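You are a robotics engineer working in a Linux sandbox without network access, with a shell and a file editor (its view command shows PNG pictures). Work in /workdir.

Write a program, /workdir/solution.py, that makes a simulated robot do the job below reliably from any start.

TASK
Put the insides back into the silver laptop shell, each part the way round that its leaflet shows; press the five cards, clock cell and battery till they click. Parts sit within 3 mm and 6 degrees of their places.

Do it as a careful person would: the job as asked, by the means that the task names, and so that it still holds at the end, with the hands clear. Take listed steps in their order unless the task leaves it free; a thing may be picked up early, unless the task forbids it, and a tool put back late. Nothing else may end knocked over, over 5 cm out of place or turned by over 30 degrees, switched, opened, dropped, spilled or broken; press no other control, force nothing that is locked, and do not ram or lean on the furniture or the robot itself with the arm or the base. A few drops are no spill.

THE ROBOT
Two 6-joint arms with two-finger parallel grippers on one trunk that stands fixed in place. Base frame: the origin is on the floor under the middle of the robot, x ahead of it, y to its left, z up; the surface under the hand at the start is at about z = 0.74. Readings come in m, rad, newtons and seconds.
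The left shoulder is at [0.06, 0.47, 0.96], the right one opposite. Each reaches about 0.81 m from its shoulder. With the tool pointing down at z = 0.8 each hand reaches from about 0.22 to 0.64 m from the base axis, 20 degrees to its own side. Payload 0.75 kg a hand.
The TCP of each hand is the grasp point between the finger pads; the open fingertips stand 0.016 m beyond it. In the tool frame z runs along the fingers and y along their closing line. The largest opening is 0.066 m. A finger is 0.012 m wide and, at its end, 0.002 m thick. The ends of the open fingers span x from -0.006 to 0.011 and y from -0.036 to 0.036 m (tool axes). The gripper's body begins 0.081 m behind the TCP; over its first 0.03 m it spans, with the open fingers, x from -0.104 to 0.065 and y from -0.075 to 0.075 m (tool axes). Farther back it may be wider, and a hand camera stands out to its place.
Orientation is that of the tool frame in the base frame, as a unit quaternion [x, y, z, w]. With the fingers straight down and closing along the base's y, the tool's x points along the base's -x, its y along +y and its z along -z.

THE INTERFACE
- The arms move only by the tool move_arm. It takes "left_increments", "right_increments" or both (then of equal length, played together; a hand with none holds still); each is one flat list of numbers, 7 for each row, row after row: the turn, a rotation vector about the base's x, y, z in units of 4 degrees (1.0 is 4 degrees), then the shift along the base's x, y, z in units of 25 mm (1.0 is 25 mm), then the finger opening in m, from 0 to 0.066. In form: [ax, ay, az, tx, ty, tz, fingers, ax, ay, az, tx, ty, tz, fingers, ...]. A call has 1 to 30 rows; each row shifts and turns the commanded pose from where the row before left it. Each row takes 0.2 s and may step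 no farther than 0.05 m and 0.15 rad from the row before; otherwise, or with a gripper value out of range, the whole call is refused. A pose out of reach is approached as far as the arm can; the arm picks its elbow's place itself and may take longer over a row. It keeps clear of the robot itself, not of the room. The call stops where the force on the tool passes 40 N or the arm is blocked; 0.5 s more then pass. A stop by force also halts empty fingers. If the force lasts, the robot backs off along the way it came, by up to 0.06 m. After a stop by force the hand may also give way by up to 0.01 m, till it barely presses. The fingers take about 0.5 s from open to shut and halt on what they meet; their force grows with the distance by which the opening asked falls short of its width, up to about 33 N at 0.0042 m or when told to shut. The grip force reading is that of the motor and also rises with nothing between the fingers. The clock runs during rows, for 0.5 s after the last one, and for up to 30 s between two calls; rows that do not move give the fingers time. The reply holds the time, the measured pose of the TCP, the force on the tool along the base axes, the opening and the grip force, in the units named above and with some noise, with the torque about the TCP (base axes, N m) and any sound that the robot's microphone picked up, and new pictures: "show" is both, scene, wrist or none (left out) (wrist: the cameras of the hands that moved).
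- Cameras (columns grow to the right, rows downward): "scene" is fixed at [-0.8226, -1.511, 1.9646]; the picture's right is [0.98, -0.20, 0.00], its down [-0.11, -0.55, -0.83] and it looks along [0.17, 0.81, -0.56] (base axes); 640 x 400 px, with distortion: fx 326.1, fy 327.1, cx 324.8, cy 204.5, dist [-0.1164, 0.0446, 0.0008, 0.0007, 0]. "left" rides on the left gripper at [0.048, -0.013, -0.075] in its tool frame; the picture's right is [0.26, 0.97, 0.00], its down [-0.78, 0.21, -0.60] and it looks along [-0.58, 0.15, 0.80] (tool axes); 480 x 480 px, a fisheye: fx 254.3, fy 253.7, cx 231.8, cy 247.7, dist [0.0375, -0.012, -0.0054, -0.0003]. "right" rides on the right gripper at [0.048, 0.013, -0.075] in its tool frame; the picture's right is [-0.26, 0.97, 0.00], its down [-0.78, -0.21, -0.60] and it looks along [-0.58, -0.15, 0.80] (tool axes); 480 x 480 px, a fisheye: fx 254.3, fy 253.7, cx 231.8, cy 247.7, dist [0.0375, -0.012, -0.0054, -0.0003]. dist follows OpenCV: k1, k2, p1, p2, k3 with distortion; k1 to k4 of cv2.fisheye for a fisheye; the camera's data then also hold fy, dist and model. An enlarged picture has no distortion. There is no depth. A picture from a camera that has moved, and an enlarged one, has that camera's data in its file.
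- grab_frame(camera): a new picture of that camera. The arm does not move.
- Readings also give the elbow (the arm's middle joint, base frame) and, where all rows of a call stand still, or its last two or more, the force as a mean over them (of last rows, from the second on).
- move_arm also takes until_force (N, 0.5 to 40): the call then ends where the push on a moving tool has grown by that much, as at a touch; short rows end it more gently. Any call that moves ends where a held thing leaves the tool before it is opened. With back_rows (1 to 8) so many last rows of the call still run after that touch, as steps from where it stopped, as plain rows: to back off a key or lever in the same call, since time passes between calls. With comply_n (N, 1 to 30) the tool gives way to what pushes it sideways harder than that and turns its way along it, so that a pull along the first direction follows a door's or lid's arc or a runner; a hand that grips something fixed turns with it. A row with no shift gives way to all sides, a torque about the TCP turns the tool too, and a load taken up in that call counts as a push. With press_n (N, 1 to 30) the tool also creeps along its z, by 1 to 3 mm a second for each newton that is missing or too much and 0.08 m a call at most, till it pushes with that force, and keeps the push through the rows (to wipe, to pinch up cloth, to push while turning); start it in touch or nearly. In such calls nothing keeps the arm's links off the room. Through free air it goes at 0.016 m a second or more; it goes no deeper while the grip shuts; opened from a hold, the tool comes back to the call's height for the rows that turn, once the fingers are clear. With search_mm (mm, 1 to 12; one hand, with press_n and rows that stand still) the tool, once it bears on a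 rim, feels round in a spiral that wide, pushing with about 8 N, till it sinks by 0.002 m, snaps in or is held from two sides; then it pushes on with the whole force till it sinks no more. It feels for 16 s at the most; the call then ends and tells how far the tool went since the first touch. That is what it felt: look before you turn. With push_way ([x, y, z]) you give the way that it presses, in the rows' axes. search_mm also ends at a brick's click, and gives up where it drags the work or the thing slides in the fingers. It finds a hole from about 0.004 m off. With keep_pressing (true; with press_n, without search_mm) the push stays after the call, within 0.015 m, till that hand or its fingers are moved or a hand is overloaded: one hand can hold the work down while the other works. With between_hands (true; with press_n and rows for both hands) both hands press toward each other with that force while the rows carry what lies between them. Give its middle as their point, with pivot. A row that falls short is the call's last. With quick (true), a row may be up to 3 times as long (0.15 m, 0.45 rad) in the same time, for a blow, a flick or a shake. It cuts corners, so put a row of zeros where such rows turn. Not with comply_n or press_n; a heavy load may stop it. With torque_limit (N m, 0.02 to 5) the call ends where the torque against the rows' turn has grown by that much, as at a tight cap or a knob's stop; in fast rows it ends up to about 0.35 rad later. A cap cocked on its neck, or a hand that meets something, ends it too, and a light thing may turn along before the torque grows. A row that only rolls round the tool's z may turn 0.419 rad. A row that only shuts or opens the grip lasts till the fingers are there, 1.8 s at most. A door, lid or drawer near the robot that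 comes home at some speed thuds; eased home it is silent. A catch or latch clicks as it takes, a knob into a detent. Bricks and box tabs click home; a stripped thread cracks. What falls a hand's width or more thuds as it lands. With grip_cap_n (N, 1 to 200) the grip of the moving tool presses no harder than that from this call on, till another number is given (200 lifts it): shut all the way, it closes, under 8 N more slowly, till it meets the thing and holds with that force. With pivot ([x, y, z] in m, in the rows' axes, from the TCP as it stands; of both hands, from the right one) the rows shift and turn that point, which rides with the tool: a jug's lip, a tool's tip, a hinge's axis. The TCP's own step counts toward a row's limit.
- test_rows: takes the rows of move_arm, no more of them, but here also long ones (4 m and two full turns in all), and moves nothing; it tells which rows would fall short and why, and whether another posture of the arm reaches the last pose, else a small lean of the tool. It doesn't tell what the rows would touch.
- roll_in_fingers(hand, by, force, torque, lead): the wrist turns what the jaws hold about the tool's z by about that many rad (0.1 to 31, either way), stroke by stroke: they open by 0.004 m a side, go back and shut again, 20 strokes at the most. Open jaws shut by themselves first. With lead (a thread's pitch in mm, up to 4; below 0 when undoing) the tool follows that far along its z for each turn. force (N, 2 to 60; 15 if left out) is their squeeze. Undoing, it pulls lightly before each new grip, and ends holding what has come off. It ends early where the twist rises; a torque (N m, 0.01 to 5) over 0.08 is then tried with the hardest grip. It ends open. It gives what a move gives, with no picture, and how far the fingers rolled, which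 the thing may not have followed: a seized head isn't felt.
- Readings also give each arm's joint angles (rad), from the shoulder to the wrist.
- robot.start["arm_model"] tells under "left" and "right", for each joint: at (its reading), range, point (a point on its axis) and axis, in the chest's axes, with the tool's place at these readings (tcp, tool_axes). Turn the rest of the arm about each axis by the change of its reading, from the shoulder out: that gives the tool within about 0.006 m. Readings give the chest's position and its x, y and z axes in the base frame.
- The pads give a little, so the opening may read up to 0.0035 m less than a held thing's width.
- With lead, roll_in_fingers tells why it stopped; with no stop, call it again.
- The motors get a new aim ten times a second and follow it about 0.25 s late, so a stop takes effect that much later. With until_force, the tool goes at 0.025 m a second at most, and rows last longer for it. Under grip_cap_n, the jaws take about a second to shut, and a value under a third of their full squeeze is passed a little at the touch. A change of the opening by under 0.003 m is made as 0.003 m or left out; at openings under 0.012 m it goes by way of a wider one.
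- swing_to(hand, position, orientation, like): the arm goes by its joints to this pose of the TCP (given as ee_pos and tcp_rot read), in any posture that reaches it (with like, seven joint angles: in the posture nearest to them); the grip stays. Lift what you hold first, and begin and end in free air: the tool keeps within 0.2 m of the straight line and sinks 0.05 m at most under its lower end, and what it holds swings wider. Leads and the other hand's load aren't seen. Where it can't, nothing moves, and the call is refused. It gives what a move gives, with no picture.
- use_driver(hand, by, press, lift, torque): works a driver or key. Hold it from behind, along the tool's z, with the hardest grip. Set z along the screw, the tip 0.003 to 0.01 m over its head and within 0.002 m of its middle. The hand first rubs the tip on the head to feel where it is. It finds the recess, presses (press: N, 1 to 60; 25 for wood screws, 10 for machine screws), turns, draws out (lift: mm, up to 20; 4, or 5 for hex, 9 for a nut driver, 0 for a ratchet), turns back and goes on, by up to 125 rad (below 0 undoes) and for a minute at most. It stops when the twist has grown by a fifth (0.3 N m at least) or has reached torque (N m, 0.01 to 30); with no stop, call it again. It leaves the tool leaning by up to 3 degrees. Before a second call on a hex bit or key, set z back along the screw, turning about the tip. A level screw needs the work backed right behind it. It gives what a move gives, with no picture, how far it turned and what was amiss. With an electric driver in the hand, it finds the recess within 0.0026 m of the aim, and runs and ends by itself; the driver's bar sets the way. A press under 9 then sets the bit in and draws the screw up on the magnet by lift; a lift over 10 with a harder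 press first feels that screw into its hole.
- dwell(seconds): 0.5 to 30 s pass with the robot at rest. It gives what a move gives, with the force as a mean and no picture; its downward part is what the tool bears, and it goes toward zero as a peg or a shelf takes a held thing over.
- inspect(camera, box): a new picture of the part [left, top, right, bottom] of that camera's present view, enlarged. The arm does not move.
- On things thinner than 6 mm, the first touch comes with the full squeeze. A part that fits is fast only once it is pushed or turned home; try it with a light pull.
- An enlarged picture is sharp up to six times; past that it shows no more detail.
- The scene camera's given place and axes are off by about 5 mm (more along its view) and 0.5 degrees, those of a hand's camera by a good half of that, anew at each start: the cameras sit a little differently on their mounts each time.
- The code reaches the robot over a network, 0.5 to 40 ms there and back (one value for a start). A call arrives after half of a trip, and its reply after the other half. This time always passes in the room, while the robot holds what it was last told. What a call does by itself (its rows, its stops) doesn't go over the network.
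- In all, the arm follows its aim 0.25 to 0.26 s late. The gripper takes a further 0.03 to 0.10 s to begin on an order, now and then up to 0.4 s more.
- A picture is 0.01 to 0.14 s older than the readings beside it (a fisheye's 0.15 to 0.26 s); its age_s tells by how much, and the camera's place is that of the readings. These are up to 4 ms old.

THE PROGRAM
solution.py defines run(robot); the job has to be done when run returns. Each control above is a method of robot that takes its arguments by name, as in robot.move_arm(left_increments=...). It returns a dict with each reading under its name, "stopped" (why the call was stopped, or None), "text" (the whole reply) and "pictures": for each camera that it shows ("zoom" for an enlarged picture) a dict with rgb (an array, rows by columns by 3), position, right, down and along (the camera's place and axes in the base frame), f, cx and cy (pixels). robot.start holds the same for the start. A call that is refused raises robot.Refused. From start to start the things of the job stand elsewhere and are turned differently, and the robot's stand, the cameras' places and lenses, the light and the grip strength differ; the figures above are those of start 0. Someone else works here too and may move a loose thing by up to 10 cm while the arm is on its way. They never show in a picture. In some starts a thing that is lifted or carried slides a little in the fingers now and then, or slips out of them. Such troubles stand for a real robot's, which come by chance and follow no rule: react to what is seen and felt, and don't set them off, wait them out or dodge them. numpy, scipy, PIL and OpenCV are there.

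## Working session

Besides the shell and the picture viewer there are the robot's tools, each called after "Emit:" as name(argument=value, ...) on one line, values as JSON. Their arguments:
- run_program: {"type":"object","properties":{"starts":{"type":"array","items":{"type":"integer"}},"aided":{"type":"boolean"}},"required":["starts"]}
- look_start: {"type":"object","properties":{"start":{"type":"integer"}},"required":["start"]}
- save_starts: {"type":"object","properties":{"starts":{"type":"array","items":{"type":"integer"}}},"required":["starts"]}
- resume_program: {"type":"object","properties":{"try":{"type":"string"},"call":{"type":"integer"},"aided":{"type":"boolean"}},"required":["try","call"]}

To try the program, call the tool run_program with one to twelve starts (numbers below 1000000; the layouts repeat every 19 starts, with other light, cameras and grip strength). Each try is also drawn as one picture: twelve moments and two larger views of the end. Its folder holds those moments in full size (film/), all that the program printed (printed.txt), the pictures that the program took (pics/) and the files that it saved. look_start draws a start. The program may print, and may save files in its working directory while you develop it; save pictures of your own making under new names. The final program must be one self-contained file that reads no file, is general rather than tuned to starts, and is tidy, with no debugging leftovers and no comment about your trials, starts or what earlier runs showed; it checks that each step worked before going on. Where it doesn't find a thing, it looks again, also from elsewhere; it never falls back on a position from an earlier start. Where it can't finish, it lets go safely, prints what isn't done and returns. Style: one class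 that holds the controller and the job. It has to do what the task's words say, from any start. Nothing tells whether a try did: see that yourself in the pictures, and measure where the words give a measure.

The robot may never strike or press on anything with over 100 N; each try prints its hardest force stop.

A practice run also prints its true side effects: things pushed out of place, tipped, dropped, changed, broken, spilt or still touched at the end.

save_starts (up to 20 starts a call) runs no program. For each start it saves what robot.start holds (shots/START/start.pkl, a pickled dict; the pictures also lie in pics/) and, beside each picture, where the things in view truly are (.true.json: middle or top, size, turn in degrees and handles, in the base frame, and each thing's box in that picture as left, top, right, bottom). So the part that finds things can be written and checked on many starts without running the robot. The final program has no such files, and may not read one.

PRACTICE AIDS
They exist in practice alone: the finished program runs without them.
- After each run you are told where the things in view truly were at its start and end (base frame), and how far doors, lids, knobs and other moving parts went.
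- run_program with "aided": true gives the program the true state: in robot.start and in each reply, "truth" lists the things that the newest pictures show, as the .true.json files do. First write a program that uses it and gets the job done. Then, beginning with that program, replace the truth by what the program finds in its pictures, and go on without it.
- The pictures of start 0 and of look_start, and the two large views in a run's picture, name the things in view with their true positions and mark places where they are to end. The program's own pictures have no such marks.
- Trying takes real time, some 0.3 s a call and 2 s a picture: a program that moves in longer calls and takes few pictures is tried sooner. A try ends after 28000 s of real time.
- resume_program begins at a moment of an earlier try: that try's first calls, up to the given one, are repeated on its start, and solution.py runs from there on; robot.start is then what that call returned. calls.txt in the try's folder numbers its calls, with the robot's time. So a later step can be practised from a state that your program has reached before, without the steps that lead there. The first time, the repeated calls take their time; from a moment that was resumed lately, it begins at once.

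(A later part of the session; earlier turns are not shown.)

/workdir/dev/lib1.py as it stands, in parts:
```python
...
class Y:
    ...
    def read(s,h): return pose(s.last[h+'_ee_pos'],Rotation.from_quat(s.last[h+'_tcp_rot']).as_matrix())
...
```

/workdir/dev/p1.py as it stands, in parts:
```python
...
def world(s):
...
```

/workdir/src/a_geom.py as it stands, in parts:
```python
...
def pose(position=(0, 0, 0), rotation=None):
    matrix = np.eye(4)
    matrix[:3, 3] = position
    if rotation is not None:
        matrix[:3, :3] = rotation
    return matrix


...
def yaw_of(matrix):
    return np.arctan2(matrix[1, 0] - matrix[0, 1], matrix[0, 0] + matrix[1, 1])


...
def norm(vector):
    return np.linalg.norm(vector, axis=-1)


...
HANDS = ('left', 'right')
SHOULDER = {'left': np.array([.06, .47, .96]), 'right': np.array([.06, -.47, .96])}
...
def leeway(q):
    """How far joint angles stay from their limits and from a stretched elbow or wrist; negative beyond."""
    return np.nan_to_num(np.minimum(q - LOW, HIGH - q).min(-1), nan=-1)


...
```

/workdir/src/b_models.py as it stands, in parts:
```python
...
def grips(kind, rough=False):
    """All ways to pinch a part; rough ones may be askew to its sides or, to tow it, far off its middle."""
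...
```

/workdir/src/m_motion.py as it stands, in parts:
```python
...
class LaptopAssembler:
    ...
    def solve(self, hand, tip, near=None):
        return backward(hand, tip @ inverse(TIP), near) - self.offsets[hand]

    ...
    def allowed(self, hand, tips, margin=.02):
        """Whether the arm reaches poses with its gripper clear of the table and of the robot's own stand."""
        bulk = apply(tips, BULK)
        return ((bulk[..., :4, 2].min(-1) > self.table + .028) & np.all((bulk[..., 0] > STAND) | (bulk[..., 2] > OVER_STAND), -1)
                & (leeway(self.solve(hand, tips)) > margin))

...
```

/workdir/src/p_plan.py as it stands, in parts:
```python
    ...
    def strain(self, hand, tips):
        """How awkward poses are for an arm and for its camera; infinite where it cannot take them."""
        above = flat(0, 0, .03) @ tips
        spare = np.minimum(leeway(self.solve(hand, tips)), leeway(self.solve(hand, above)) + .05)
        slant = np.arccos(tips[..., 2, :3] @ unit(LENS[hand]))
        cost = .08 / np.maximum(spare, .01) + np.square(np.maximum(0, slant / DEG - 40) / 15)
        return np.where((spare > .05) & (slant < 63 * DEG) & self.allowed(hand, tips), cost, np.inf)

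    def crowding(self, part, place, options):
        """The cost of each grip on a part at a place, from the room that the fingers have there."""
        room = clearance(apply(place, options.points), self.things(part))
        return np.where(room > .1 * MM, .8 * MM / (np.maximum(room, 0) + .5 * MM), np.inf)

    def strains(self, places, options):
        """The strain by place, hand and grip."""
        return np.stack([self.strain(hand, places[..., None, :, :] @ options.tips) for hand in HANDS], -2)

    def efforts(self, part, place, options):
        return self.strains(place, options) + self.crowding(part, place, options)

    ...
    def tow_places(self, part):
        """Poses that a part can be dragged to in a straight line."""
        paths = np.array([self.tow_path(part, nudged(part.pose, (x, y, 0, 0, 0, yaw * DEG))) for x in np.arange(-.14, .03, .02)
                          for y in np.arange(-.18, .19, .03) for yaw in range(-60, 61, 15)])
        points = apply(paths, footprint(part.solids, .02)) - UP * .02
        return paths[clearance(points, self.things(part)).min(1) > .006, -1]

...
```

```bash
cd /workdir; cat src/r_plates.py src/z_job.py; cat dev/dbg.py dev/job.py dev/full1.py dev/p1.py dev/off.py dev/pl1.py
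```

```text
    # The caddy and the drive.

    def easiest(self, part, paths, costs, gap, margin):
        """Out of some paths for the fingertips, the easiest that an arm can follow without touching other things."""
        totals = []
        for hand in HANDS:
            smooth = np.abs(np.diff(self.solve(hand, paths), axis=1)).max((1, 2)) < 1.2
            totals.append(np.where(smooth, self.strain(hand, paths).mean(1) + costs, np.inf))
        for index in np.argsort(totals, axis=None)[:np.isfinite(totals).sum()]:
            hand, choice = divmod(index, len(paths))
            if clearance(apply(paths[choice], gripper(gap)), self.things(part), margin).min() >= margin:
                return SimpleNamespace(hand=HANDS[hand], choice=choice, path=paths[choice], cost=totals[hand][choice], gap=gap)

    def floor_plan(self, part):
        """A function that tells how far points x + i y lie from other things, and one that tells how far from the mat's edge."""
        step, maps = .002, np.zeros((2, 900, 900), np.uint8)
        for thing in self.things(part):
            for solid in thing.solids:
                cv2.fillConvexPoly(maps[0], np.int32(np.rint((apply(thing.pose, level(solid, 0))[:, :2] + (0, .9)) / step)), 1)
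        cv2.fillConvexPoly(maps[1], np.int32((self.mat + (0, .9)) / step), 1)
        maps = [cv2.distanceTransform(mask, cv2.DIST_L2, 5) * step for mask in (1 - maps[0], maps[1])]
        return [lambda points, image=image: image[tuple(np.clip(np.rint(np.array([points.imag + .9, points.real]) / step), 0, 899).astype(int))]
                for image in maps]

    def berths(self, part):
        """Poses along the shell's rim where a plate can be tipped up, each with the easiest way to do that."""
        (length, _, _), (paths, costs), found = PLATES[part.kind], levers(part.kind, 15), []
        for side, (out, along) in enumerate([(.185, .1225), (.1225, .185)] * 2):
            for across in np.arange(.025 - along, along - .025, .012):
                place = self.shell.pose @ flat(0, 0, 0, side * np.pi / 2) @ flat(-out - length / 2, across, 0)
                if clearance(apply(place, footprint(part.solids))[None], self.things(part, self.shell))[0] > .004:
                    way = self.easiest(part, place @ np.concatenate([flat(-.006, 0, 0) @ paths[:, :1], paths], 1), costs, WIDEST, 1.5 * MM)
                    if way:
                        way.place, way.cost = place, way.cost + 4 * max(0, abs(across) + .06 - along) / .06
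                        found.append(way)
        return found

    def next_push(self, part, berths):
        """The first of the fewest steady pushes that take a plate to a berth, from a search over places scattered on the mat."""
        def coded(place):
            return complex(*place[:2, 3]), yaw_of(place)

        room, inland = self.floor_plan(part)
        outline = np.concatenate([np.linspace(a, b, 8, endpoint=False) for a, b in pairwise(
            np.array([(1, 1), (-1, 1), (-1, -1), (1, -1), (1, 1)]) * PLATES[part.kind][:2] / 2 @ (1, 1j))])
        start, goals = np.array([coded(part.pose)]), np.array([coded(berth.place) for berth in berths])
        random = np.random.default_rng(0).random((3, 90000))
        nodes = np.c_[.15 + .55 * random[0] + 1.4j * (random[1] - .5), 2 * np.pi * random[2]]
        edge = .3 * PLATES[part.kind][0]
        nodes = nodes[(room(nodes[:, :1] + np.exp(1j * nodes[:, 1:]) * outline).min(1) > .007) & (inland(nodes[:, 0]) > edge)]
        detour = np.abs(nodes[:, 0] - start[0, 0]) + np.abs(nodes[:, :1] - goals[:, 0]).min(1)
        nodes = np.vstack([start, goals, nodes[np.argsort(detour * random[0, :len(nodes)] ** .3)[:2000]]])

        tips, tip_costs = pushers(part.kind, (4.5,))
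        able = np.array([np.concatenate([self.allowed(hand, level_poses(nodes[:, 0], np.exp(1j * nodes[:, 1]) * 1j ** side, self.table)[:, None]
                                                      @ flat(-halves(part.kind, side)[0], 0, 0) @ tips, .1) for hand in HANDS], 1)
                         for side in range(4)])
        costs, firsts = np.r_[0, np.full(len(nodes) - 1, np.inf)], [None] * len(nodes)
        waiting, ends = np.ones(len(nodes), bool), np.array([berth.cost / 3 for berth in berths])
        while np.min(costs[waiting], initial=np.inf) < (costs[1:len(goals) + 1] + ends).min() - 1:
            here = np.argmin(np.where(waiting, costs, np.inf))
            waiting[here] = False
            way, angle = twist(nodes[here], nodes)
            side, across, slip = thrust(part.kind, way, angle)
            total = costs[here] + 1 + 3 * np.abs(way) + .5 * slip ** 2
            near = np.flatnonzero((slip < 1) & (np.abs(way) < .2) & (total < costs))
            near = near[(able[side[near], here] & able[side[near], near]).any(1)]
            positions, headings = glide(nodes[here], way[near], angle[near], np.linspace(0, 1, 11))
            length, _, gap = halves(part.kind, side[near, None])
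            behind = (1j * (across[near, None] + gap / 2 * np.array(SIDES)) - length - .008) * 1j ** side[near, None]
            rooms = room(positions[..., None] + headings[..., None] * outline).min(2)
            free = ((rooms >= np.minimum(np.linspace(rooms[:, 0], rooms[:, -1], 11).T - .002, .005)).all(1) & (rooms[:, 1:-2] > 0).all(1)
                    & (room(positions[..., None] + headings[..., None] * behind[:, None]).min((1, 2)) > .012)
                    & (inland(positions) >= np.minimum(inland(positions[:, :1]), .9 * edge)).all(1))
            for index in near[free]:
                costs[index], firsts[index] = total[index], firsts[here] or (way[index], angle[index], side[index], across[index])
        first = firsts[1 + np.argmin(costs[1:len(goals) + 1] + ends)]
        if not first:
            raise RuntimeError('there is no room to push it to the shell')
        way, angle, side, across = first
        positions, headings = glide(start[0], way, angle, np.linspace(0, 1, int(abs(way) / .012) + 2))
        return side, level_poses(positions, headings * 1j ** side, self.table) @ flat(0, across, 0)

    def shove(self, part, side, places, heights):
        """Pushes a plate toward a side with both fingertips; `places` are its poses on the way, turned to that side."""
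        (length, _, gap), (tips, costs) = halves(part.kind, side), pushers(part.kind, heights)
        change = places[-1] @ inverse(places[0])
        places = np.array([places[0] @ flat(-.005, 0, 0), *places]) @ flat(-length, 0, 0)
        way = self.easiest(part, places @ tips[:, None], costs, gap, .6 * MM)
        if not way:
            raise RuntimeError('the fingers have no room to push it')
        hand, first = way.hand, way.path[0]
        self.travel(hand, shifted(first, UP * .025), opening=gap, grip_cap_n=200)
        touch = self.hover(hand, shifted(first, UP * .012))
        if self.lower(hand, first, 0, -1, touch) > 3 * MM:
            self.withdraw(hand)
            raise RuntimeError('the fingers met something beside it')
        self.move(hand, *way.path[1:], pace=.007, push=.7 * places[len(places) // 2, :3, 0], free=False)
        self.withdraw(hand, -.004 * places[-1, :3, 0])
        self.update(part, change @ part.pose)

    def withdraw(self, hand, back=(0, 0, 0)):
        tip = shifted(self.tip(hand), back)
        self.move(hand, shifted(tip, UP * .004), self.raised(hand, tip, tip[2, 3] + .03), pace=.006)

    def stand_up(self, part, berth):
        """Presses a plate against the shell with one finger's pad and tips it up on to its foot."""
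        hand, ahead = berth.hand, berth.place[:3, 0]
        path = berth.place @ levers(part.kind, 2)[0][berth.choice]
        offset = (part.pose - berth.place)[:3, 3] * (1, 1, 0)
        path = flat(*(offset - ahead * (offset @ ahead))) @ path
        first = shifted(path[0], ahead * (offset @ ahead - .006))
        self.travel(hand, shifted(first, UP * .025), opening=WIDEST, grip_cap_n=200)
        self.lower(hand, first, 0, -1, self.hover(hand, shifted(first, UP * .012)))
        self.move(hand, path[0], pace=.003, push=2 * ahead, free=False, wait=2)
        miss = (self.tip(hand) - path[0])[:3, 3]
        if abs(miss @ ahead) > .007:
            self.withdraw(hand, -.004 * ahead)
            raise RuntimeError('it does not lie against the shell')
        angles = np.radians(np.arange(2, 91, 2))[:, None]
        along, onward = ahead * np.cos(angles) - UP * np.sin(angles), ahead * np.sin(angles) + UP * np.cos(angles)
        push = along * np.interp(angles, np.radians([0, 60, 80, 90]), [3.5, 6, 5, 2]) + onward * np.cos(angles)
        self.play(hand, [self.solve(hand, shifted(tip, miss * (1, 1, 0))) for tip in path[1:]], push=push, free=False, wait=2)
        self.move(hand, shifted(self.tip(hand), UP * .012), pace=.002)
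        self.withdraw(hand)
        kind, lying = part.kind, flat(*offset) @ berth.place
        part.lying = SimpleNamespace(kind=kind, solids=part.solids, home=part.home, pose=lying)
        part.kind = 'upright ' + kind
        part.solids = SHAPES[part.kind]
        part.home = part.home @ flat(-SHORT[kind], 0, 0) @ tipped(kind, SLANT) @ upright(kind)
        part.pose = shifted(lying, -ahead * (offset @ ahead + PLATES[kind][2])) @ tipped(kind, np.pi / 2) @ upright(kind)
        before = self.shell.pose
        self.follow_shell(part.pose[:3, 3] + .1 * ahead)
        part.pose = self.shell.pose @ inverse(before) @ part.pose

    def flatten(self, part, place):
        vars(part).update(vars(part.lying), pose=place, lying=None)

    def lay_down(self, hand):
        """With a plate's foot on the ground, lets its other end down on the lower finger and draws that out from under it."""
        hold, tip, gap = self.held[hand], self.tip(hand), .05
        part, kind = hold.part, hold.part.lying.kind
        place = tip @ hold.place @ inverse(upright(kind)) @ inverse(tipped(kind, SLANT))
        place = flat(*place[:2, 3], self.table + .004, yaw_of(place)) @ flat(min(SHORT[kind], .006), 0, 0)
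        paths, costs = [], []
        for side, lean, last in product(SIDES, (0, 15, -15, 30), np.arange(2, 22, 1.5)):
            axes = turn([0, SLANT - np.pi / 2, 0]) @ tool_axes(side * np.pi / 2, lean * DEG)
            under = turn([0, SLANT, 0]) @ (.013, 0, gap / 2)
            way = [pose(apply(tipped(kind, angle), (-PLATES[kind][0] / 2, 0, 0)) + under, axes) for angle in np.radians(np.linspace(26, last, 5))]
            paths.append(place @ np.array(way + [shifted(way[-1], (-out, 0, 0)) for out in (.008, .016, .024)]))
            costs.append(last / 3 + 4 * norm(turn_vector(paths[-1][0, :3, :3] @ tip[:3, :3].T)))
        costs = np.where(np.isfinite(self.strain(hand, np.array(paths)).sum(1)), costs, np.inf)
        room = [cost if np.isinf(cost) else cost + 5e3 * (.0015 - clearance(apply(path, gripper(gap)), self.things(), .0015).min())
                for cost, path in zip(costs, paths)]
        self.held[hand] = None
        self.flatten(part, place)
        self.play(hand, [], opening=gap, wait=3, grip_cap_n=200)
        self.move(hand, *paths[np.argmin(room)], pace=.004)
        self.withdraw(hand)

    def nudge(self, part):
        """Pushes a plate that lies on or near its place toward it, from the side where it stands out most."""
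        home, best = part.base.pose @ part.home, []
        for side in range(4):
            frame, (length, width, _) = flat(0, 0, 0, side * np.pi / 2), halves(part.kind, side)
            rear = apply(inverse(home @ frame) @ part.pose @ frame, [(-length, -width, 0), (-length, width, 0)])
            out, across, height = -length - rear[:, 0].min(), rear[:, 1].mean(), max(0, rear[:, 2].mean())
            best.append((min(out, .003) + height / 2, side, [home @ frame @ flat(x, across, height) for x in np.linspace(-out, .002, 5)]))
        self.shove(part, *max(best)[1:], (3, 4, 5, 6, 7, 8))

    def coax(self, part):
        """One step for a plate that lies flat."""
        if np.all(np.abs(apply(inverse(self.shell.pose), part.pose[:3, 3])[:2]) < (.185, .1225)):
            self.nudge(part)
            self.inspect(part)
            return
        berths = self.berths(part)
        if not berths:
            raise RuntimeError('there is no room at the shell to tip it up')
        for berth in berths:
            miss = inverse(berth.place) @ part.pose
            if miss[0, 3] > -.015 and abs(miss[1, 3]) < .007 and abs(yaw_of(miss)) < 6 * DEG and berth.cost < min(b.cost for b in berths) + 3:
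                return self.stand_up(part, berth)
        self.shove(part, *self.next_push(part, berths), (4.5, 7))

    # The job.

    def done(self, part):
        return part.placed and (part.clicked or part.kind not in CLICKING)

    def let_go(self):
        """Puts down whatever is held, where it was taken from, and lifts the hands."""
        for hand in HANDS:
            with suppress(*self.troubles):
                if self.held[hand]:
                    self.put_down(hand, self.held[hand].part.pose)
            with suppress(*self.troubles):
                if self.held[hand]:
                    self.release(hand)
                elif self.tip(hand)[2, 3] < self.table + .04:
                    self.withdraw(hand)

    def recover(self, part):
        """After a setback: frees the hands and looks how things stand."""
        self.let_go()
        with suppress(*self.troubles):
            home = (part.base.pose @ part.home)[:3, 3]
            self.follow_shell((self.shell.pose[:3, 3] + 2 * home) / 3)
            if part.pose is not None and not part.lying and norm(part.pose[:2, 3] - home[:2]) < .008:
                self.inspect(part)

    def work_on(self, part):
        """Goes on with one part until it is done or has had too many setbacks."""
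        setbacks = 0
        for _ in range(24 if part.kind in PLATES else 9):
            try:
                if part.placed and setbacks != 2:
                    self.press(part)
                else:
                    part.trouble = 'it would not go into its place'
                    self.pair_off(part)
                    self.locate(part)
                    (self.coax if part.kind in PLATES else self.fetch)(part)
            except self.troubles as trouble:
                part.trouble, setbacks = str(trouble), setbacks + 1
                self.recover(part)
            if self.done(part) or setbacks > 3:
                return

    def review(self):
        """Looks again at the parts that are neither latched nor covered."""
        for part in self.parts:
            if part.placed and part.kind not in (*CLICKING, *sum(UNDER.values(), [])):
                part.trouble = 'it has not stayed in its place'
                with suppress(*self.troubles):
                    self.inspect(part)

    def assemble(self):
        self.calibrate()
        for _ in range(3):
            self.sweep()
            for part in self.parts:
                if not self.done(part) and all(other.placed for other in self.parts if other.kind in UNDER.get(part.kind, [])):
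                    if part.kind == 'caddy':
                        self.sweep()
                    self.work_on(part)
            self.review()
            if all(map(self.done, self.parts)):
                break

    def run(self):
        try:
            self.assemble()
        except self.troubles as trouble:
            print('The work broke off: %s.' % trouble)
        self.let_go()
        for hand in HANDS:
            with suppress(*self.troubles):
                self.travel(hand, PARKED[hand], opening=WIDEST)
        for part in self.parts:
            if not self.done(part):
                print('Not done: the %s (%s).' % (part.kind, part.trouble))


def run(robot):
    LaptopAssembler(robot).run()

import pickle,time,os,sys,traceback
np.set_printoptions(precision=1,suppress=True,linewidth=220)
LOG=open('log.txt','w');VIEWS=[];NC=[0];VERB=[0];LOC=[0];LAST=[0]
def log(*a): print(NC[0],*a,file=LOG,flush=True)
def pack(v):
    d=dict(vars(v));d.pop('plan',0);d['image']=(np.clip(np.exp(v.image[...,:3])-14+.5,0,255).astype(np.uint8),v.image[...,3]>.5);return d
class Spy:
    def __init__(s,r): s.r=r;s.start=r.start;s.Refused=r.Refused;s.truth=[]
    def __getattr__(s,k):
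        def f(**kw):
            NC[0]+=1;o=getattr(s.r,k)(**kw);s.truth=o.get('truth') or s.truth
            if o.get('stopped'): log('   STOPPED',o['stopped'])
            for l in o['text'].split('\n'):
                if l.strip() and not l.startswith(('clock','left_','right_','chest ','left joints','right joints','stopped','stops so')) and k not in('inspect','grab_frame'): log('   TEXT',l[:300])
            return o
        return f
def d6(d): return '[%.1f %.1f %.1f | %.1f %.1f %.1f]'%(*d[:3]*1e3,*d[3:]/DEG)
_fit=fit;QUIET=[0]
def fit(solids,guess,views,doubt,error=4*MM):
    f=LAST[0]=_fit(solids,guess,views,doubt,error)
    if not QUIET[0]:
        k=([k for k,s in SHAPES.items() if len(s)==len(solids) and s[0].high==solids[0].high and np.allclose(np.ptp(s[0].outline,axis=0),np.ptp(solids[0].outline,axis=0))]+['?'])[0]
        log('     fit',k,'q%.2f n%d'%(f.quality,f.count),d6(difference(inverse(guess)@f.pose,np.eye(4))),'z%.1f'%(f.pose[2,3]*1e3-740))
        pickle.dump((NC[0],k,[pack(v) for v in views],solids,guess,f.pose,doubt,error),open('fit%04d_%d.pkl'%(NC[0],len(VIEWS)),'wb'));VIEWS.append(0)
    return f
def trace(a,name,show=None,quiet=False):
    f=getattr(a,name)
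    def g(*x,**k):
        log(' >',name,*[getattr(v,'kind',v) for v in x if isinstance(v,str) or hasattr(v,'kind')]) if not show else 0
        QUIET[0]+=quiet
        try: r=f(*x,**k)
        except RuntimeError as e: log('  SETBACK in',name,e);raise
        finally: QUIET[0]-=quiet
        if show and show(r,*x): log('  ',name,show(r,*x))
        return r
    setattr(a,name,g)
def save(a,tag):
    pickle.dump(({k:v for k,v in vars(a).items() if k not in('robot','reading','troubles') and not callable(v)},NC[0]),open('state%04d.pkl'%NC[0],'wb'));log('STATE',tag,'t=%.0f cpu=%.0f'%(a.reading['clock'],time.process_time()))
def begin(robot,state=None):
    spy=Spy(robot)
    if state:
        d,n=pickle.load(open('/workdir/runs/'+state,'rb'));NC[0]=n
        a=LaptopAssembler(SimpleNamespace(Refused=robot.Refused,start=pickle.load(open('/workdir/shots/0/start.pkl','rb'))));vars(a).update(d);a.robot=spy;a.reading=robot.start
    else: a=LaptopAssembler(spy)
    for p in a.parts: p.solids=SHAPES[p.kind]
    for n in('calibrate','sweep','spot'): trace(a,n,quiet=True)
    for n in('pick','insert','put_down','stand_up','lay_down','nudge'): trace(a,n)
    lo=a.locate
    def locate(p):
        save(a,p.kind);QUIET[0]+=p.kind not in('hinge','upright caddy','upright drive')
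        try: lo(p)
        except RuntimeError as e: log('  SETBACK in locate',e);raise
        finally: QUIET[0]=0
        log('  at',d6(difference(p.pose,flat(0,0,.74))),*[(t['centre'],t['yaw'],t['tilt']) for t in spy.truth if p.kind.split()[-1] in t['name']])
    a.locate=locate
    trace(a,'next_push',lambda r,p,b:'side %d to %s'%(r[0],d6(difference(r[1][-1]@inverse(r[1][0])@p.pose,flat(0,0,.74)))))
    ea=a.easiest
    def shove(p,side,places,h,f=a.shove):
        try: f(p,side,places,h)
        except RuntimeError as e: log('  SETBACK in shove',e);raise
        log('  shoved',side,'%.1f'%(norm((places[-1]-places[0])[:3,3])*1e3))
    a.shove=shove
    lg=a.let_go
    a.let_go=lambda:(log('LETGO',traceback.format_exc().strip().split('\n')[-1][:200]),lg())
    trace(a,'route',lambda r,p,*x:'%s c%.1f %s w%.0f tip%s lean%.0f %s'%(p.kind,r.cost,r.hand,r.width*1e3,r.tip[:3,3]*1e3,np.degrees(np.arcsin(r.tip[2,0])),'' if r.relay is None else 'RELAY %s'%(r.relay[:3,3]*1e3)))
    trace(a,'pinch',lambda r,h,p:'gap %.1f F %.1f'%(r*1e3,a.reading[h+'_finger_force']))
    trace(a,'lower',lambda r,h,g,*x:'h %.1f miss %s bear %.1f/%.1f'%(r*1e3,a.steering(h,g)[0]*1e3,a.bearing(h),x[-1]))
    st=a.steering;last=[0]
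    def steering(h,g):
        r=st(h,g)
        if VERB[0] and last[0]!=NC[0]: last[0]=NC[0];log('       .',r[0]*1e3,'%.1f'%a.bearing(h))
        return r
    a.steering=steering
    trace(a,'hop',lambda r,h,g,*x:'miss %s'%(a.steering(h,g)[0]*1e3))
    trace(a,'press',lambda r,p:'%s %s'%(p.kind,p.clicked))
    trace(a,'inspect',lambda r,p:'%s %s %s'%(p.kind,r,d6(difference(inverse(LOC[0]@p.home)@LAST[0].pose,np.eye(4)))))
    trace(a,'register',lambda r,*x:LOC.__setitem__(0,r) or '')
    return a
def report(a):
    save(a,'end');print('t=%.0f'%a.reading['clock'],'NOT DONE:',[(p.kind,p.trouble) for p in a.parts if not a.done(p)])
def job(a,parts):
    for p in parts:
        if p.kind=='caddy' and FRESH[0]: a.sweep()
        if not a.done(p): a.work_on(p)
    report(a)
FRESH=[1]
def run(robot):
    a=begin(robot);a.calibrate();a.sweep();job(a,a.parts)
import json
exec(open('dev/off.py').read())
def world(s):
    T={}
    for f in glob.glob('shots/%d/pics/000_*.true.json'%s):
        for t in json.load(open(f))['things']: T[t['name'],t['centre'][0],t['centre'][1]]=t
    a=offline(s);G=[]
    for t in T.values():
        k=[k for k,nm in NAMES.items() if nm in t['name']]
        if not k or k[0] in CARDS+('cell',): continue
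        k=k[0];P=flat(*t['centre'][:2],(t['foot_top_z'][0] if k=='pipe' else .74)+REST.get(k,0),(t['yaw']+180*('left' in t['name']))*DEG);G.append((k,P))
        if k=='shell': a.shell.pose=P
        if k=='chip':
            for kk,x,y in(('storage',.004,.069),('memory',0,.133),('memory',0,.197),('radio',-.09,.196),('modem',-.091,.133),('cell',-.092,.07)): G.append((kk,P@flat(x,y,-.001,-np.pi/2 if (kk,y) not in(('memory',.133),('modem',.133)) else np.pi/2)))
            a.clutter.append(SimpleNamespace(kind='pad',solids=box(-45,98,170,250,0,5.5,'pink'),pose=shifted(P,-UP*.0145)))
    for k,P in G:
        for p in a.parts:
            if p.kind==k and p.pose is None: p.pose=P;break
    x,y=a.shell.pose[:2,3];a.mat=np.float32([[[x-.225,y-.53]],[[x+.5,y-.53]],[[x+.5,y+.53]],[[x-.225,y+.53]]])
    return a
if __name__=='__main__':
  for s in range(int(sys.argv[1]),19,2):
    a=world(s);o='%2d (%.2f %5.2f)'%(s,*a.shell.pose[:2,3]);t=time.process_time()
    for p in a.parts:
        if p.kind in PINCHES:
            if p.pose is None: o+=' %s?'%p.kind[:4]
            else:
                try:
                  if p.kind=='speaker': a.pair_off(p)
                  for leg in range(5):
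                    b=a.plan(p)
                    if p.kind=='battery': o+=' [%s %.0f,%.0f,%.0f]'%(b.hand[0],b.tip[0,3]*1e3,b.width*1e3,np.degrees(np.arccos(-b.tip[2,2])))
                    if b.cost>9 or p.kind=='battery' or leg>1: o+=' %s:%s%.1f'%(p.kind[:4],'T' if b.towed else 'R' if b.relay is not None else '',b.cost)
                    if b.relay is None: break
                    p.pose=b.relay
                except RuntimeError: o+=' %s:NO-%s%s'%(p.kind[:4],'' if np.isfinite(a.efforts(p,p.pose,grips(p.kind))).any() else 'pick','' if np.isfinite(a.efforts(p,p.base.pose@p.home,grips(p.kind))).any() else 'put')
        p.pose=p.base.pose@p.home;p.placed=True
    print(o,'%.0fs'%(time.process_time()-t),flush=True)
exec(open('dev/sw.py').read())
exec(''.join(open(f).read() for f in sorted(glob.glob('src/[m-z]_*.py'))))
def offline(start):
    return LaptopAssembler(SimpleNamespace(Refused=KeyError,start=pickle.load(open('shots/%d/start.pkl'%start,'rb'))))
def draw(a,im,step=.001):
    px=lambda p:np.int32(np.c_[.8-p[:,1],.85-p[:,0]]/step)
    for t in a.things():
        for s in t.solids[:1] if t.kind in('leaflet','shell','board') else t.solids: cv2.polylines(im,[px(apply(t.pose,level(s,s.high)))],True,(255,0,255))
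    cv2.polylines(im,[px(a.mat[:,0])],True,(255,255,0));return im
exec(open('dev/p1.py').read().split("if __name__")[0])
def show(a,p,seq):
    im=np.full((700,1600,3),255,np.uint8);draw(a,im);px=lambda q:np.int32(np.c_[.8-q[:,1],.85-q[:,0]]/.001)
    for k,P in enumerate(seq):
        cv2.polylines(im,[px(apply(P,level(p.solids[0],0)))],True,(0,0,0),1);c=px(apply(P,[(0,0,0),(.03,0,0)]));cv2.arrowedLine(im,tuple(c[0]),tuple(c[1]),(255,0,0),2);cv2.putText(im,str(k),tuple(c[0]),0,.7,(0,0,255),2)
    return im
ims=[]
for s in map(int,sys.argv[1:]):
    a=world(s);o='%2d'%s;t=time.process_time()
    x,y=a.shell.pose[:2,3];e={0:.175,1:.235,2:.15,4:.165,5:.19,6:.205,7:.21,8:.17}.get(s,.17);a.mat[:,0,0]=np.maximum(a.mat[:,0,0],x-e)
    a.clutter[0].solids[0].high=.0135 if a.clutter else 0
    a.clutter.append(SimpleNamespace(kind='pad',solids=box(0,0,85,170,0,13.5,'pink'),pose=flat(x+.16,y+.345,.74)))
    for p in a.parts:
        if p.kind in PLATES and p.pose is not None:
            if p.kind=='drive': p.pose=p.pose@flat(0,0,0,np.pi)
            seq=[p.pose];a.stand_up=lambda p,b:seq.append(None)
            def shove(p,side,places,heights):
                (length, _, gap), (tips, costs) = halves(p.kind, side), pushers(p.kind, heights)
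                pl = np.array([places[0] @ flat(-.005, 0, 0), *places]) @ flat(-length, 0, 0)
                if not a.easiest(p, pl @ tips[:, None], costs, gap, .6 * MM): raise RuntimeError('no fingers')
                p.pose=places[-1]@inverse(places[0])@p.pose;seq.append(p.pose)
            a.shove=shove;b=a.berths(p);o+=' | %s berths %d min %.1f'%(p.kind,len(b),min([x.cost for x in b]+[99]))
            try:
                while seq[-1] is not None and len(seq)<12: a.coax(p)
                o+=' pushes %d'%(len(seq)-2)
            except RuntimeError as e: o+=' FAIL@%d %s'%(len(seq)-1,e)
            im=show(a,p,[q for q in seq if q is not None]);ims.append(cv2.resize(im[:,100:900] if p.kind=='caddy' else im[:,700:1500],None,fx=.5,fy=.5,interpolation=cv2.INTER_AREA))
        if p.kind not in('speaker','hinge','battery'): p.pose=p.base.pose@p.home;p.placed=True
    print(o,'%.0fs'%(time.process_time()-t),flush=True)
sheet(ims,cols=4,size=400)
```

```bash
cd /workdir; cat > dev/p2.py <<'E'
exec(open('dev/p1.py').read().split("if __name__")[0])
for s in (1,18):
    a=world(s)
    for p in a.parts:
        if p.kind=='battery': break
        p.pose=p.base.pose@p.home;p.placed=True
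    print(s,a.shell.pose[:2,3],np.degrees(yaw_of(a.shell.pose)),p.pose[:3,3],np.degrees(yaw_of(p.pose)))
    print([(q.kind,q.pose[:2,3].round(3)) for q in a.parts if not q.placed])
    o=grips('battery',True)
    st=a.strains(p.pose,o);cr=a.crowding(p,p.pose,o)
    print(len(o.tips),np.isfinite(st).sum(1),np.isfinite(cr).sum(),np.isfinite(st+cr).sum(1))
    T=st+cr+o.costs
    for i in np.argsort(T,axis=None)[:8]:
        h,g=divmod(i,len(o.tips));print(h,T[h,g].round(1),(o.tips[g][:3,3]*1e3).round(1),o.widths[g].round(4),np.degrees(np.arcsin(o.tips[g][2,0])).round())
    pl=a.tow_places(p);print(len(pl), pl[:,0,3].min() if len(pl) else 0)
    later=grips('battery')
    print('giving',np.isfinite(a.efforts(p,p.base.pose@p.home,later)).sum(1))
    print('later ok',[ (np.isfinite(a.strains(x,later)).sum()) for x in pl].count(0),len(pl))
E
python3 dev/p2.py
```

```text
1 [0.46 0.09] -91.0 [0.65 0.07 0.74] -93.0
[('battery', array([0.65, 0.07])), ('hinge', array([0.64, 0.23])), ('hinge', array([0.78, 0.43]))]
2280 [4 0] 2280 [4 0]
0 5.1 [-89.4   0.4  12. ] 0.0589 30.0
0 6.7 [-89.4   0.4  12. ] 0.0589 -30.0
0 7.0 [-89.1   0.5  12.4] 0.0589 -36.0
0 7.4 [-69.4   0.4  12.4] 0.0589 -36.0
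1 inf [90.1  0.1 10. ] 0.0589 -6.0
1 inf [90.2  0.1 10.5] 0.0589 -12.0
1 inf [90.3  0.2 11. ] 0.0589 -18.0
1 inf [90.4  0.3 11.5] 0.0589 -24.0
85 0.61
giving [35  0]
later ok 85 85
18 [ 0.44 -0.01] -89.0 [ 0.64 -0.09  0.74] -71.0
[('battery', array([ 0.64, -0.09])), ('hinge', array([0.6 , 0.21])), ('hinge', array([0.76, 0.33]))]
2280 [0 0] 2280 [0 0]
0 inf [-20.3   0.2   3.5] 0.0589 18.0
0 inf [-20.2   0.1   3. ] 0.0589 12.0
0 inf [-20.1   0.1   2.5] 0.0589 6.0
0 inf [-20.   0.   2.] 0.0589 0.0
0 inf [-19.9  -0.1   2.5] 0.0589 -6.0
0 inf [-19.8  -0.1   3. ] 0.0589 -12.0
0 inf [-19.7  -0.2   3.5] 0.0589 -18.0
0 inf [-19.6  -0.3   4. ] 0.0589 -24.0
135 0.599
giving [4 8]
later ok 125 135
```

View /workdir/dev/leaf.png

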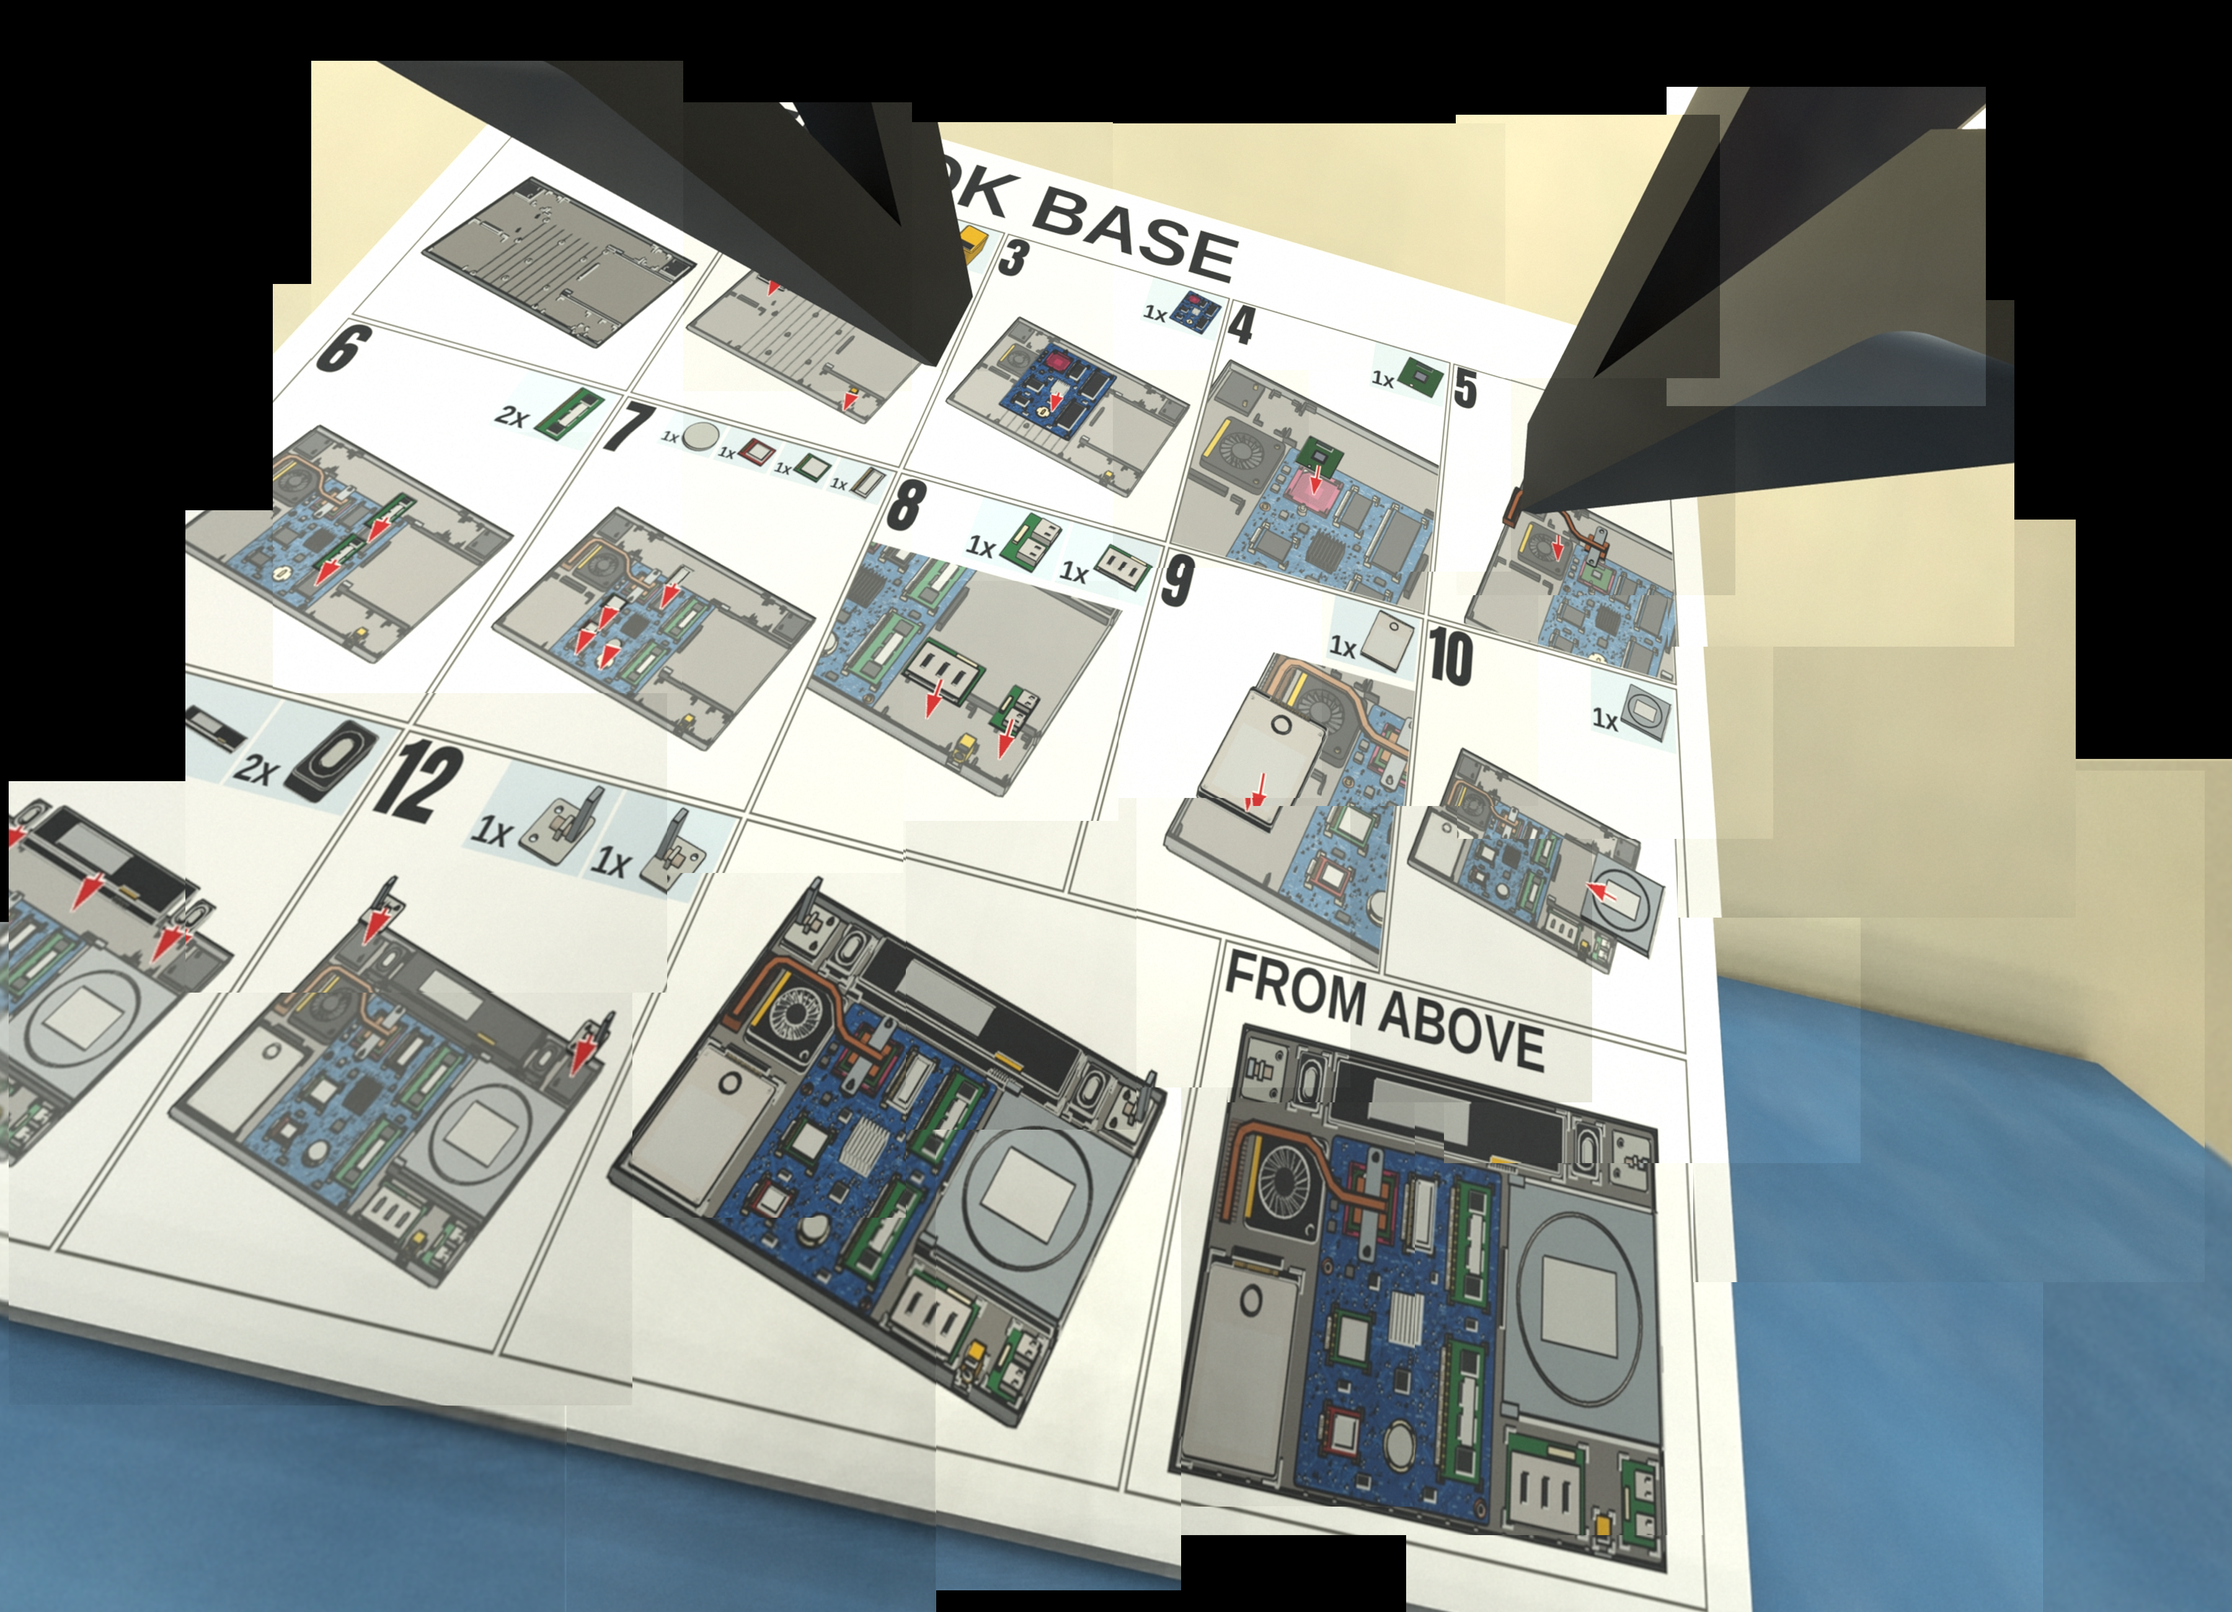

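```bash
cd /workdir; ls runs | tail -20; cat > dev/p3.py <<'E'
exec(open('dev/p1.py').read().split("if __name__")[0])
for s in range(19):
    a=world(s);o='%2d shell %.2f %5.2f %4.0f'%(s,*a.shell.pose[:2,3],np.degrees(yaw_of(a.shell.pose)))
    for p in a.parts:
        if p.pose is not None:
            r=min(norm((p.pose[:3,3]-SHOULDER[h])[:2]) for h in HANDS)
            if r>.6 or p.kind=='battery': o+=' | %s %.2f %.2f %.0f r%.2f'%(p.kind[:4],*p.pose[:2,3],np.degrees(yaw_of(p.pose)),r)
    print(o)
E
python3 dev/p3.py
```

```text
033_start3
034_start10
034_start11
034_start12
034_start9
035_start9
036_start9
037_start9
038_start3
038_start9
039_start3
040_start9
041_start9
042_start9
043_start3
044_start9
045_start3
046_start3
046_start9
047_start10
 0 shell 0.41  0.03   96 | memo 0.65 -0.28 95 r0.61 | memo 0.64 -0.22 -85 r0.63 | stor 0.65 -0.35 -85 r0.61 | spea 0.62 -0.10 -66 r0.67 | batt 0.63 0.09 -76 r0.68 | hing 0.67 0.41 131 r0.62 | hing 0.67 0.35 83 r0.62
 1 shell 0.46  0.09  -91 | pipe 0.68 0.33 18 r0.64 | spea 0.71 0.45 -111 r0.65 | spea 0.73 -0.31 174 r0.69 | batt 0.65 0.07 -93 r0.71 | hing 0.64 0.23 55 r0.62 | hing 0.78 0.43 -67 r0.72
 2 shell 0.38 -0.01   88 | port 0.71 -0.35 32 r0.66 | spea 0.72 0.34 -43 r0.67 | spea 0.73 -0.27 179 r0.70 | batt 0.61 -0.07 119 r0.68 | hing 0.63 0.09 82 r0.69
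 3 shell 0.36  0.00  -93 | spea 0.65 0.26 102 r0.63 | batt 0.56 0.03 -79 r0.67 | hing 0.69 0.35 -163 r0.64
 4 shell 0.37  0.05  -86 | spea 0.66 -0.34 -178 r0.62 | batt 0.58 0.02 104 r0.69
 5 shell 0.42 -0.00  -92 | spea 0.70 0.37 19 r0.64 | spea 0.64 -0.17 -45 r0.65 | batt 0.60 -0.02 -86 r0.70 | hing 0.64 0.27 84 r0.62 | hing 0.62 0.17 48 r0.63
 6 shell 0.43 -0.06  -88 | pipe 0.62 0.21 3 r0.62 | spea 0.63 -0.23 64 r0.62 | spea 0.69 -0.28 161 r0.66 | batt 0.64 -0.04 -94 r0.72 | hing 0.60 0.13 137 r0.64 | hing 0.69 0.28 -176 r0.66
 7 shell 0.39  0.04  -90 | spea 0.71 0.31 66 r0.67 | spea 0.62 -0.23 -72 r0.62 | batt 0.59 -0.04 109 r0.68
 8 shell 0.35 -0.02  -88 | spea 0.69 -0.40 -83 r0.64 | batt 0.58 0.03 -75 r0.69 | hing 0.72 0.35 36 r0.67
 9 shell 0.42  0.04  -89 | memo 0.67 -0.29 84 r0.64 | memo 0.68 -0.23 -96 r0.66 | stor 0.67 -0.35 -96 r0.62 | spea 0.71 0.35 12 r0.66 | spea 0.60 -0.09 -115 r0.67 | batt 0.63 0.07 -88 r0.69 | hing 0.69 0.50 -31 r0.64 | hing 0.69 0.42 77 r0.64
10 shell 0.32  0.05  -95 | spea 0.69 -0.33 -95 r0.65 | batt 0.55 0.08 -79 r0.63
11 shell 0.39  0.14  -87 | port 0.72 -0.25 114 r0.69 | spea 0.61 -0.03 -139 r0.71 | batt 0.57 0.13 -91 r0.62 | hing 0.67 0.34 -37 r0.62 | hing 0.66 0.45 -6 r0.60
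12 shell 0.36  0.14  -92 | spea 0.55 -0.06 -109 r0.64 | batt 0.60 0.16 -96 r0.62 | hing 0.66 0.52 15 r0.60
13 shell 0.36  0.09  -93 | spea 0.54 -0.07 -25 r0.62 | batt 0.61 0.08 -95 r0.68 | hing 0.72 0.39 13 r0.67
14 shell 0.43 -0.03  -90 | batt 0.61 -0.01 81 r0.71 | hing 0.62 0.20 -91 r0.62
15 shell 0.38  0.09  -93 | spea 0.60 -0.10 -169 r0.65 | batt 0.57 0.16 -104 r0.60 | hing 0.67 0.42 112 r0.61
16 shell 0.38  0.10  -94 | spea 0.66 -0.26 -139 r0.64 | batt 0.60 0.04 -84 r0.69
17 shell 0.35  0.05  -94 | spea 0.59 -0.10 -82 r0.65 | batt 0.55 0.05 -106 r0.65 | hing 0.69 0.27 -2 r0.66
18 shell 0.44 -0.01  -89 | spea 0.65 0.15 -56 r0.67 | spea 0.69 -0.30 38 r0.66 | batt 0.64 -0.09 -71 r0.69 | hing 0.60 0.21 0 r0.60 | hing 0.76 0.33 139 r0.71
```

```bash
cd /workdir; cat > dev/p2.py <<'E'
exec(open('dev/p1.py').read().split("if __name__")[0])
a=world(1)
p=[p for p in a.parts if p.kind=='battery'][0]
o=grips('battery',True)
T=p.pose@o.tips
lean=-np.degrees(np.arcsin(o.tips[:,2,0]))
for i in np.flatnonzero((np.abs(lean-36)<1)&(o.widths>.058)&(o.tips[:,0,3]<-.01)&(o.tips[:,2,3]>.008)):
    q=a.solve('left',T[i]);print((o.tips[i][:3,3]*1e3).round(1),T[i][:3,2].round(2),q.round(2),leeway(q).round(2),a.allowed('left',T[i]),a.strain('left',T[i]))
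E
python3 dev/p2.py
```

```text
[-19.4  -0.4  12.4] [-0.32 -0.49 -0.81] [-0.4  nan  nan  nan  nan  nan] -1.0 False inf
[-20.6   0.4  12.4] [ 0.32  0.49 -0.81] [-0.75   nan   nan   nan   nan   nan] -1.0 False inf
[-19.4   0.4  12.4] [ 0.27 -0.52 -0.81] [-0.47  1.28  0.48 -0.46  0.9   0.83] -0.06 False inf
[-20.6  -0.4  12.4] [-0.27  0.52 -0.81] [-0.65   nan   nan   nan   nan   nan] -1.0 False inf
[-10.6   0.4  12.4] [ 0.32  0.49 -0.81] [-0.76   nan   nan   nan   nan   nan] -1.0 False inf
[-10.6  -0.4  12.4] [-0.27  0.52 -0.81] [-0.66   nan   nan   nan   nan   nan] -1.0 False inf
[-89.1  -0.5  12.4] [-0.32 -0.49 -0.81] [-0.3  nan  nan  nan  nan  nan] -1.0 False inf
[-90.9   0.5  12.4] [ 0.32  0.49 -0.81] [-0.67   nan   nan   nan   nan   nan] -1.0 False inf
[-89.1   0.5  12.4] [ 0.27 -0.52 -0.81] [-0.36  1.11  0.83 -0.59  0.8   1.08] 0.11 True 2.964409497552888
[-90.9  -0.5  12.4] [-0.27  0.52 -0.81] [-0.57   nan   nan   nan   nan   nan] -1.0 False inf
[-69.4  -0.4  12.4] [-0.32 -0.49 -0.81] [-0.33   nan   nan   nan   nan   nan] -1.0 False inf
[-70.6   0.4  12.4] [ 0.32  0.49 -0.81] [-0.69   nan   nan   nan   nan   nan] -1.0 False inf
[-69.4   0.4  12.4] [ 0.27 -0.52 -0.81] [-0.39  1.14  0.77 -0.56  0.81  1.02] 0.08 True 3.270397815499389
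[-70.6  -0.4  12.4] [-0.27  0.52 -0.81] [-0.6  nan  nan  nan  nan  nan] -1.0 False inf
[-44.4  -0.4  12.4] [-0.32 -0.49 -0.81] [-0.36   nan   nan   nan   nan   nan] -1.0 False inf
[-45.6   0.4  12.4] [ 0.32  0.49 -0.81] [-0.72   nan   nan   nan   nan   nan] -1.0 False inf
[-44.4   0.4  12.4] [ 0.27 -0.52 -0.81] [-0.43  1.2   0.65 -0.51  0.84  0.93] 0.02 True inf
[-45.6  -0.4  12.4] [-0.27  0.52 -0.81] [-0.62   nan   nan   nan   nan   nan] -1.0 False inf
```

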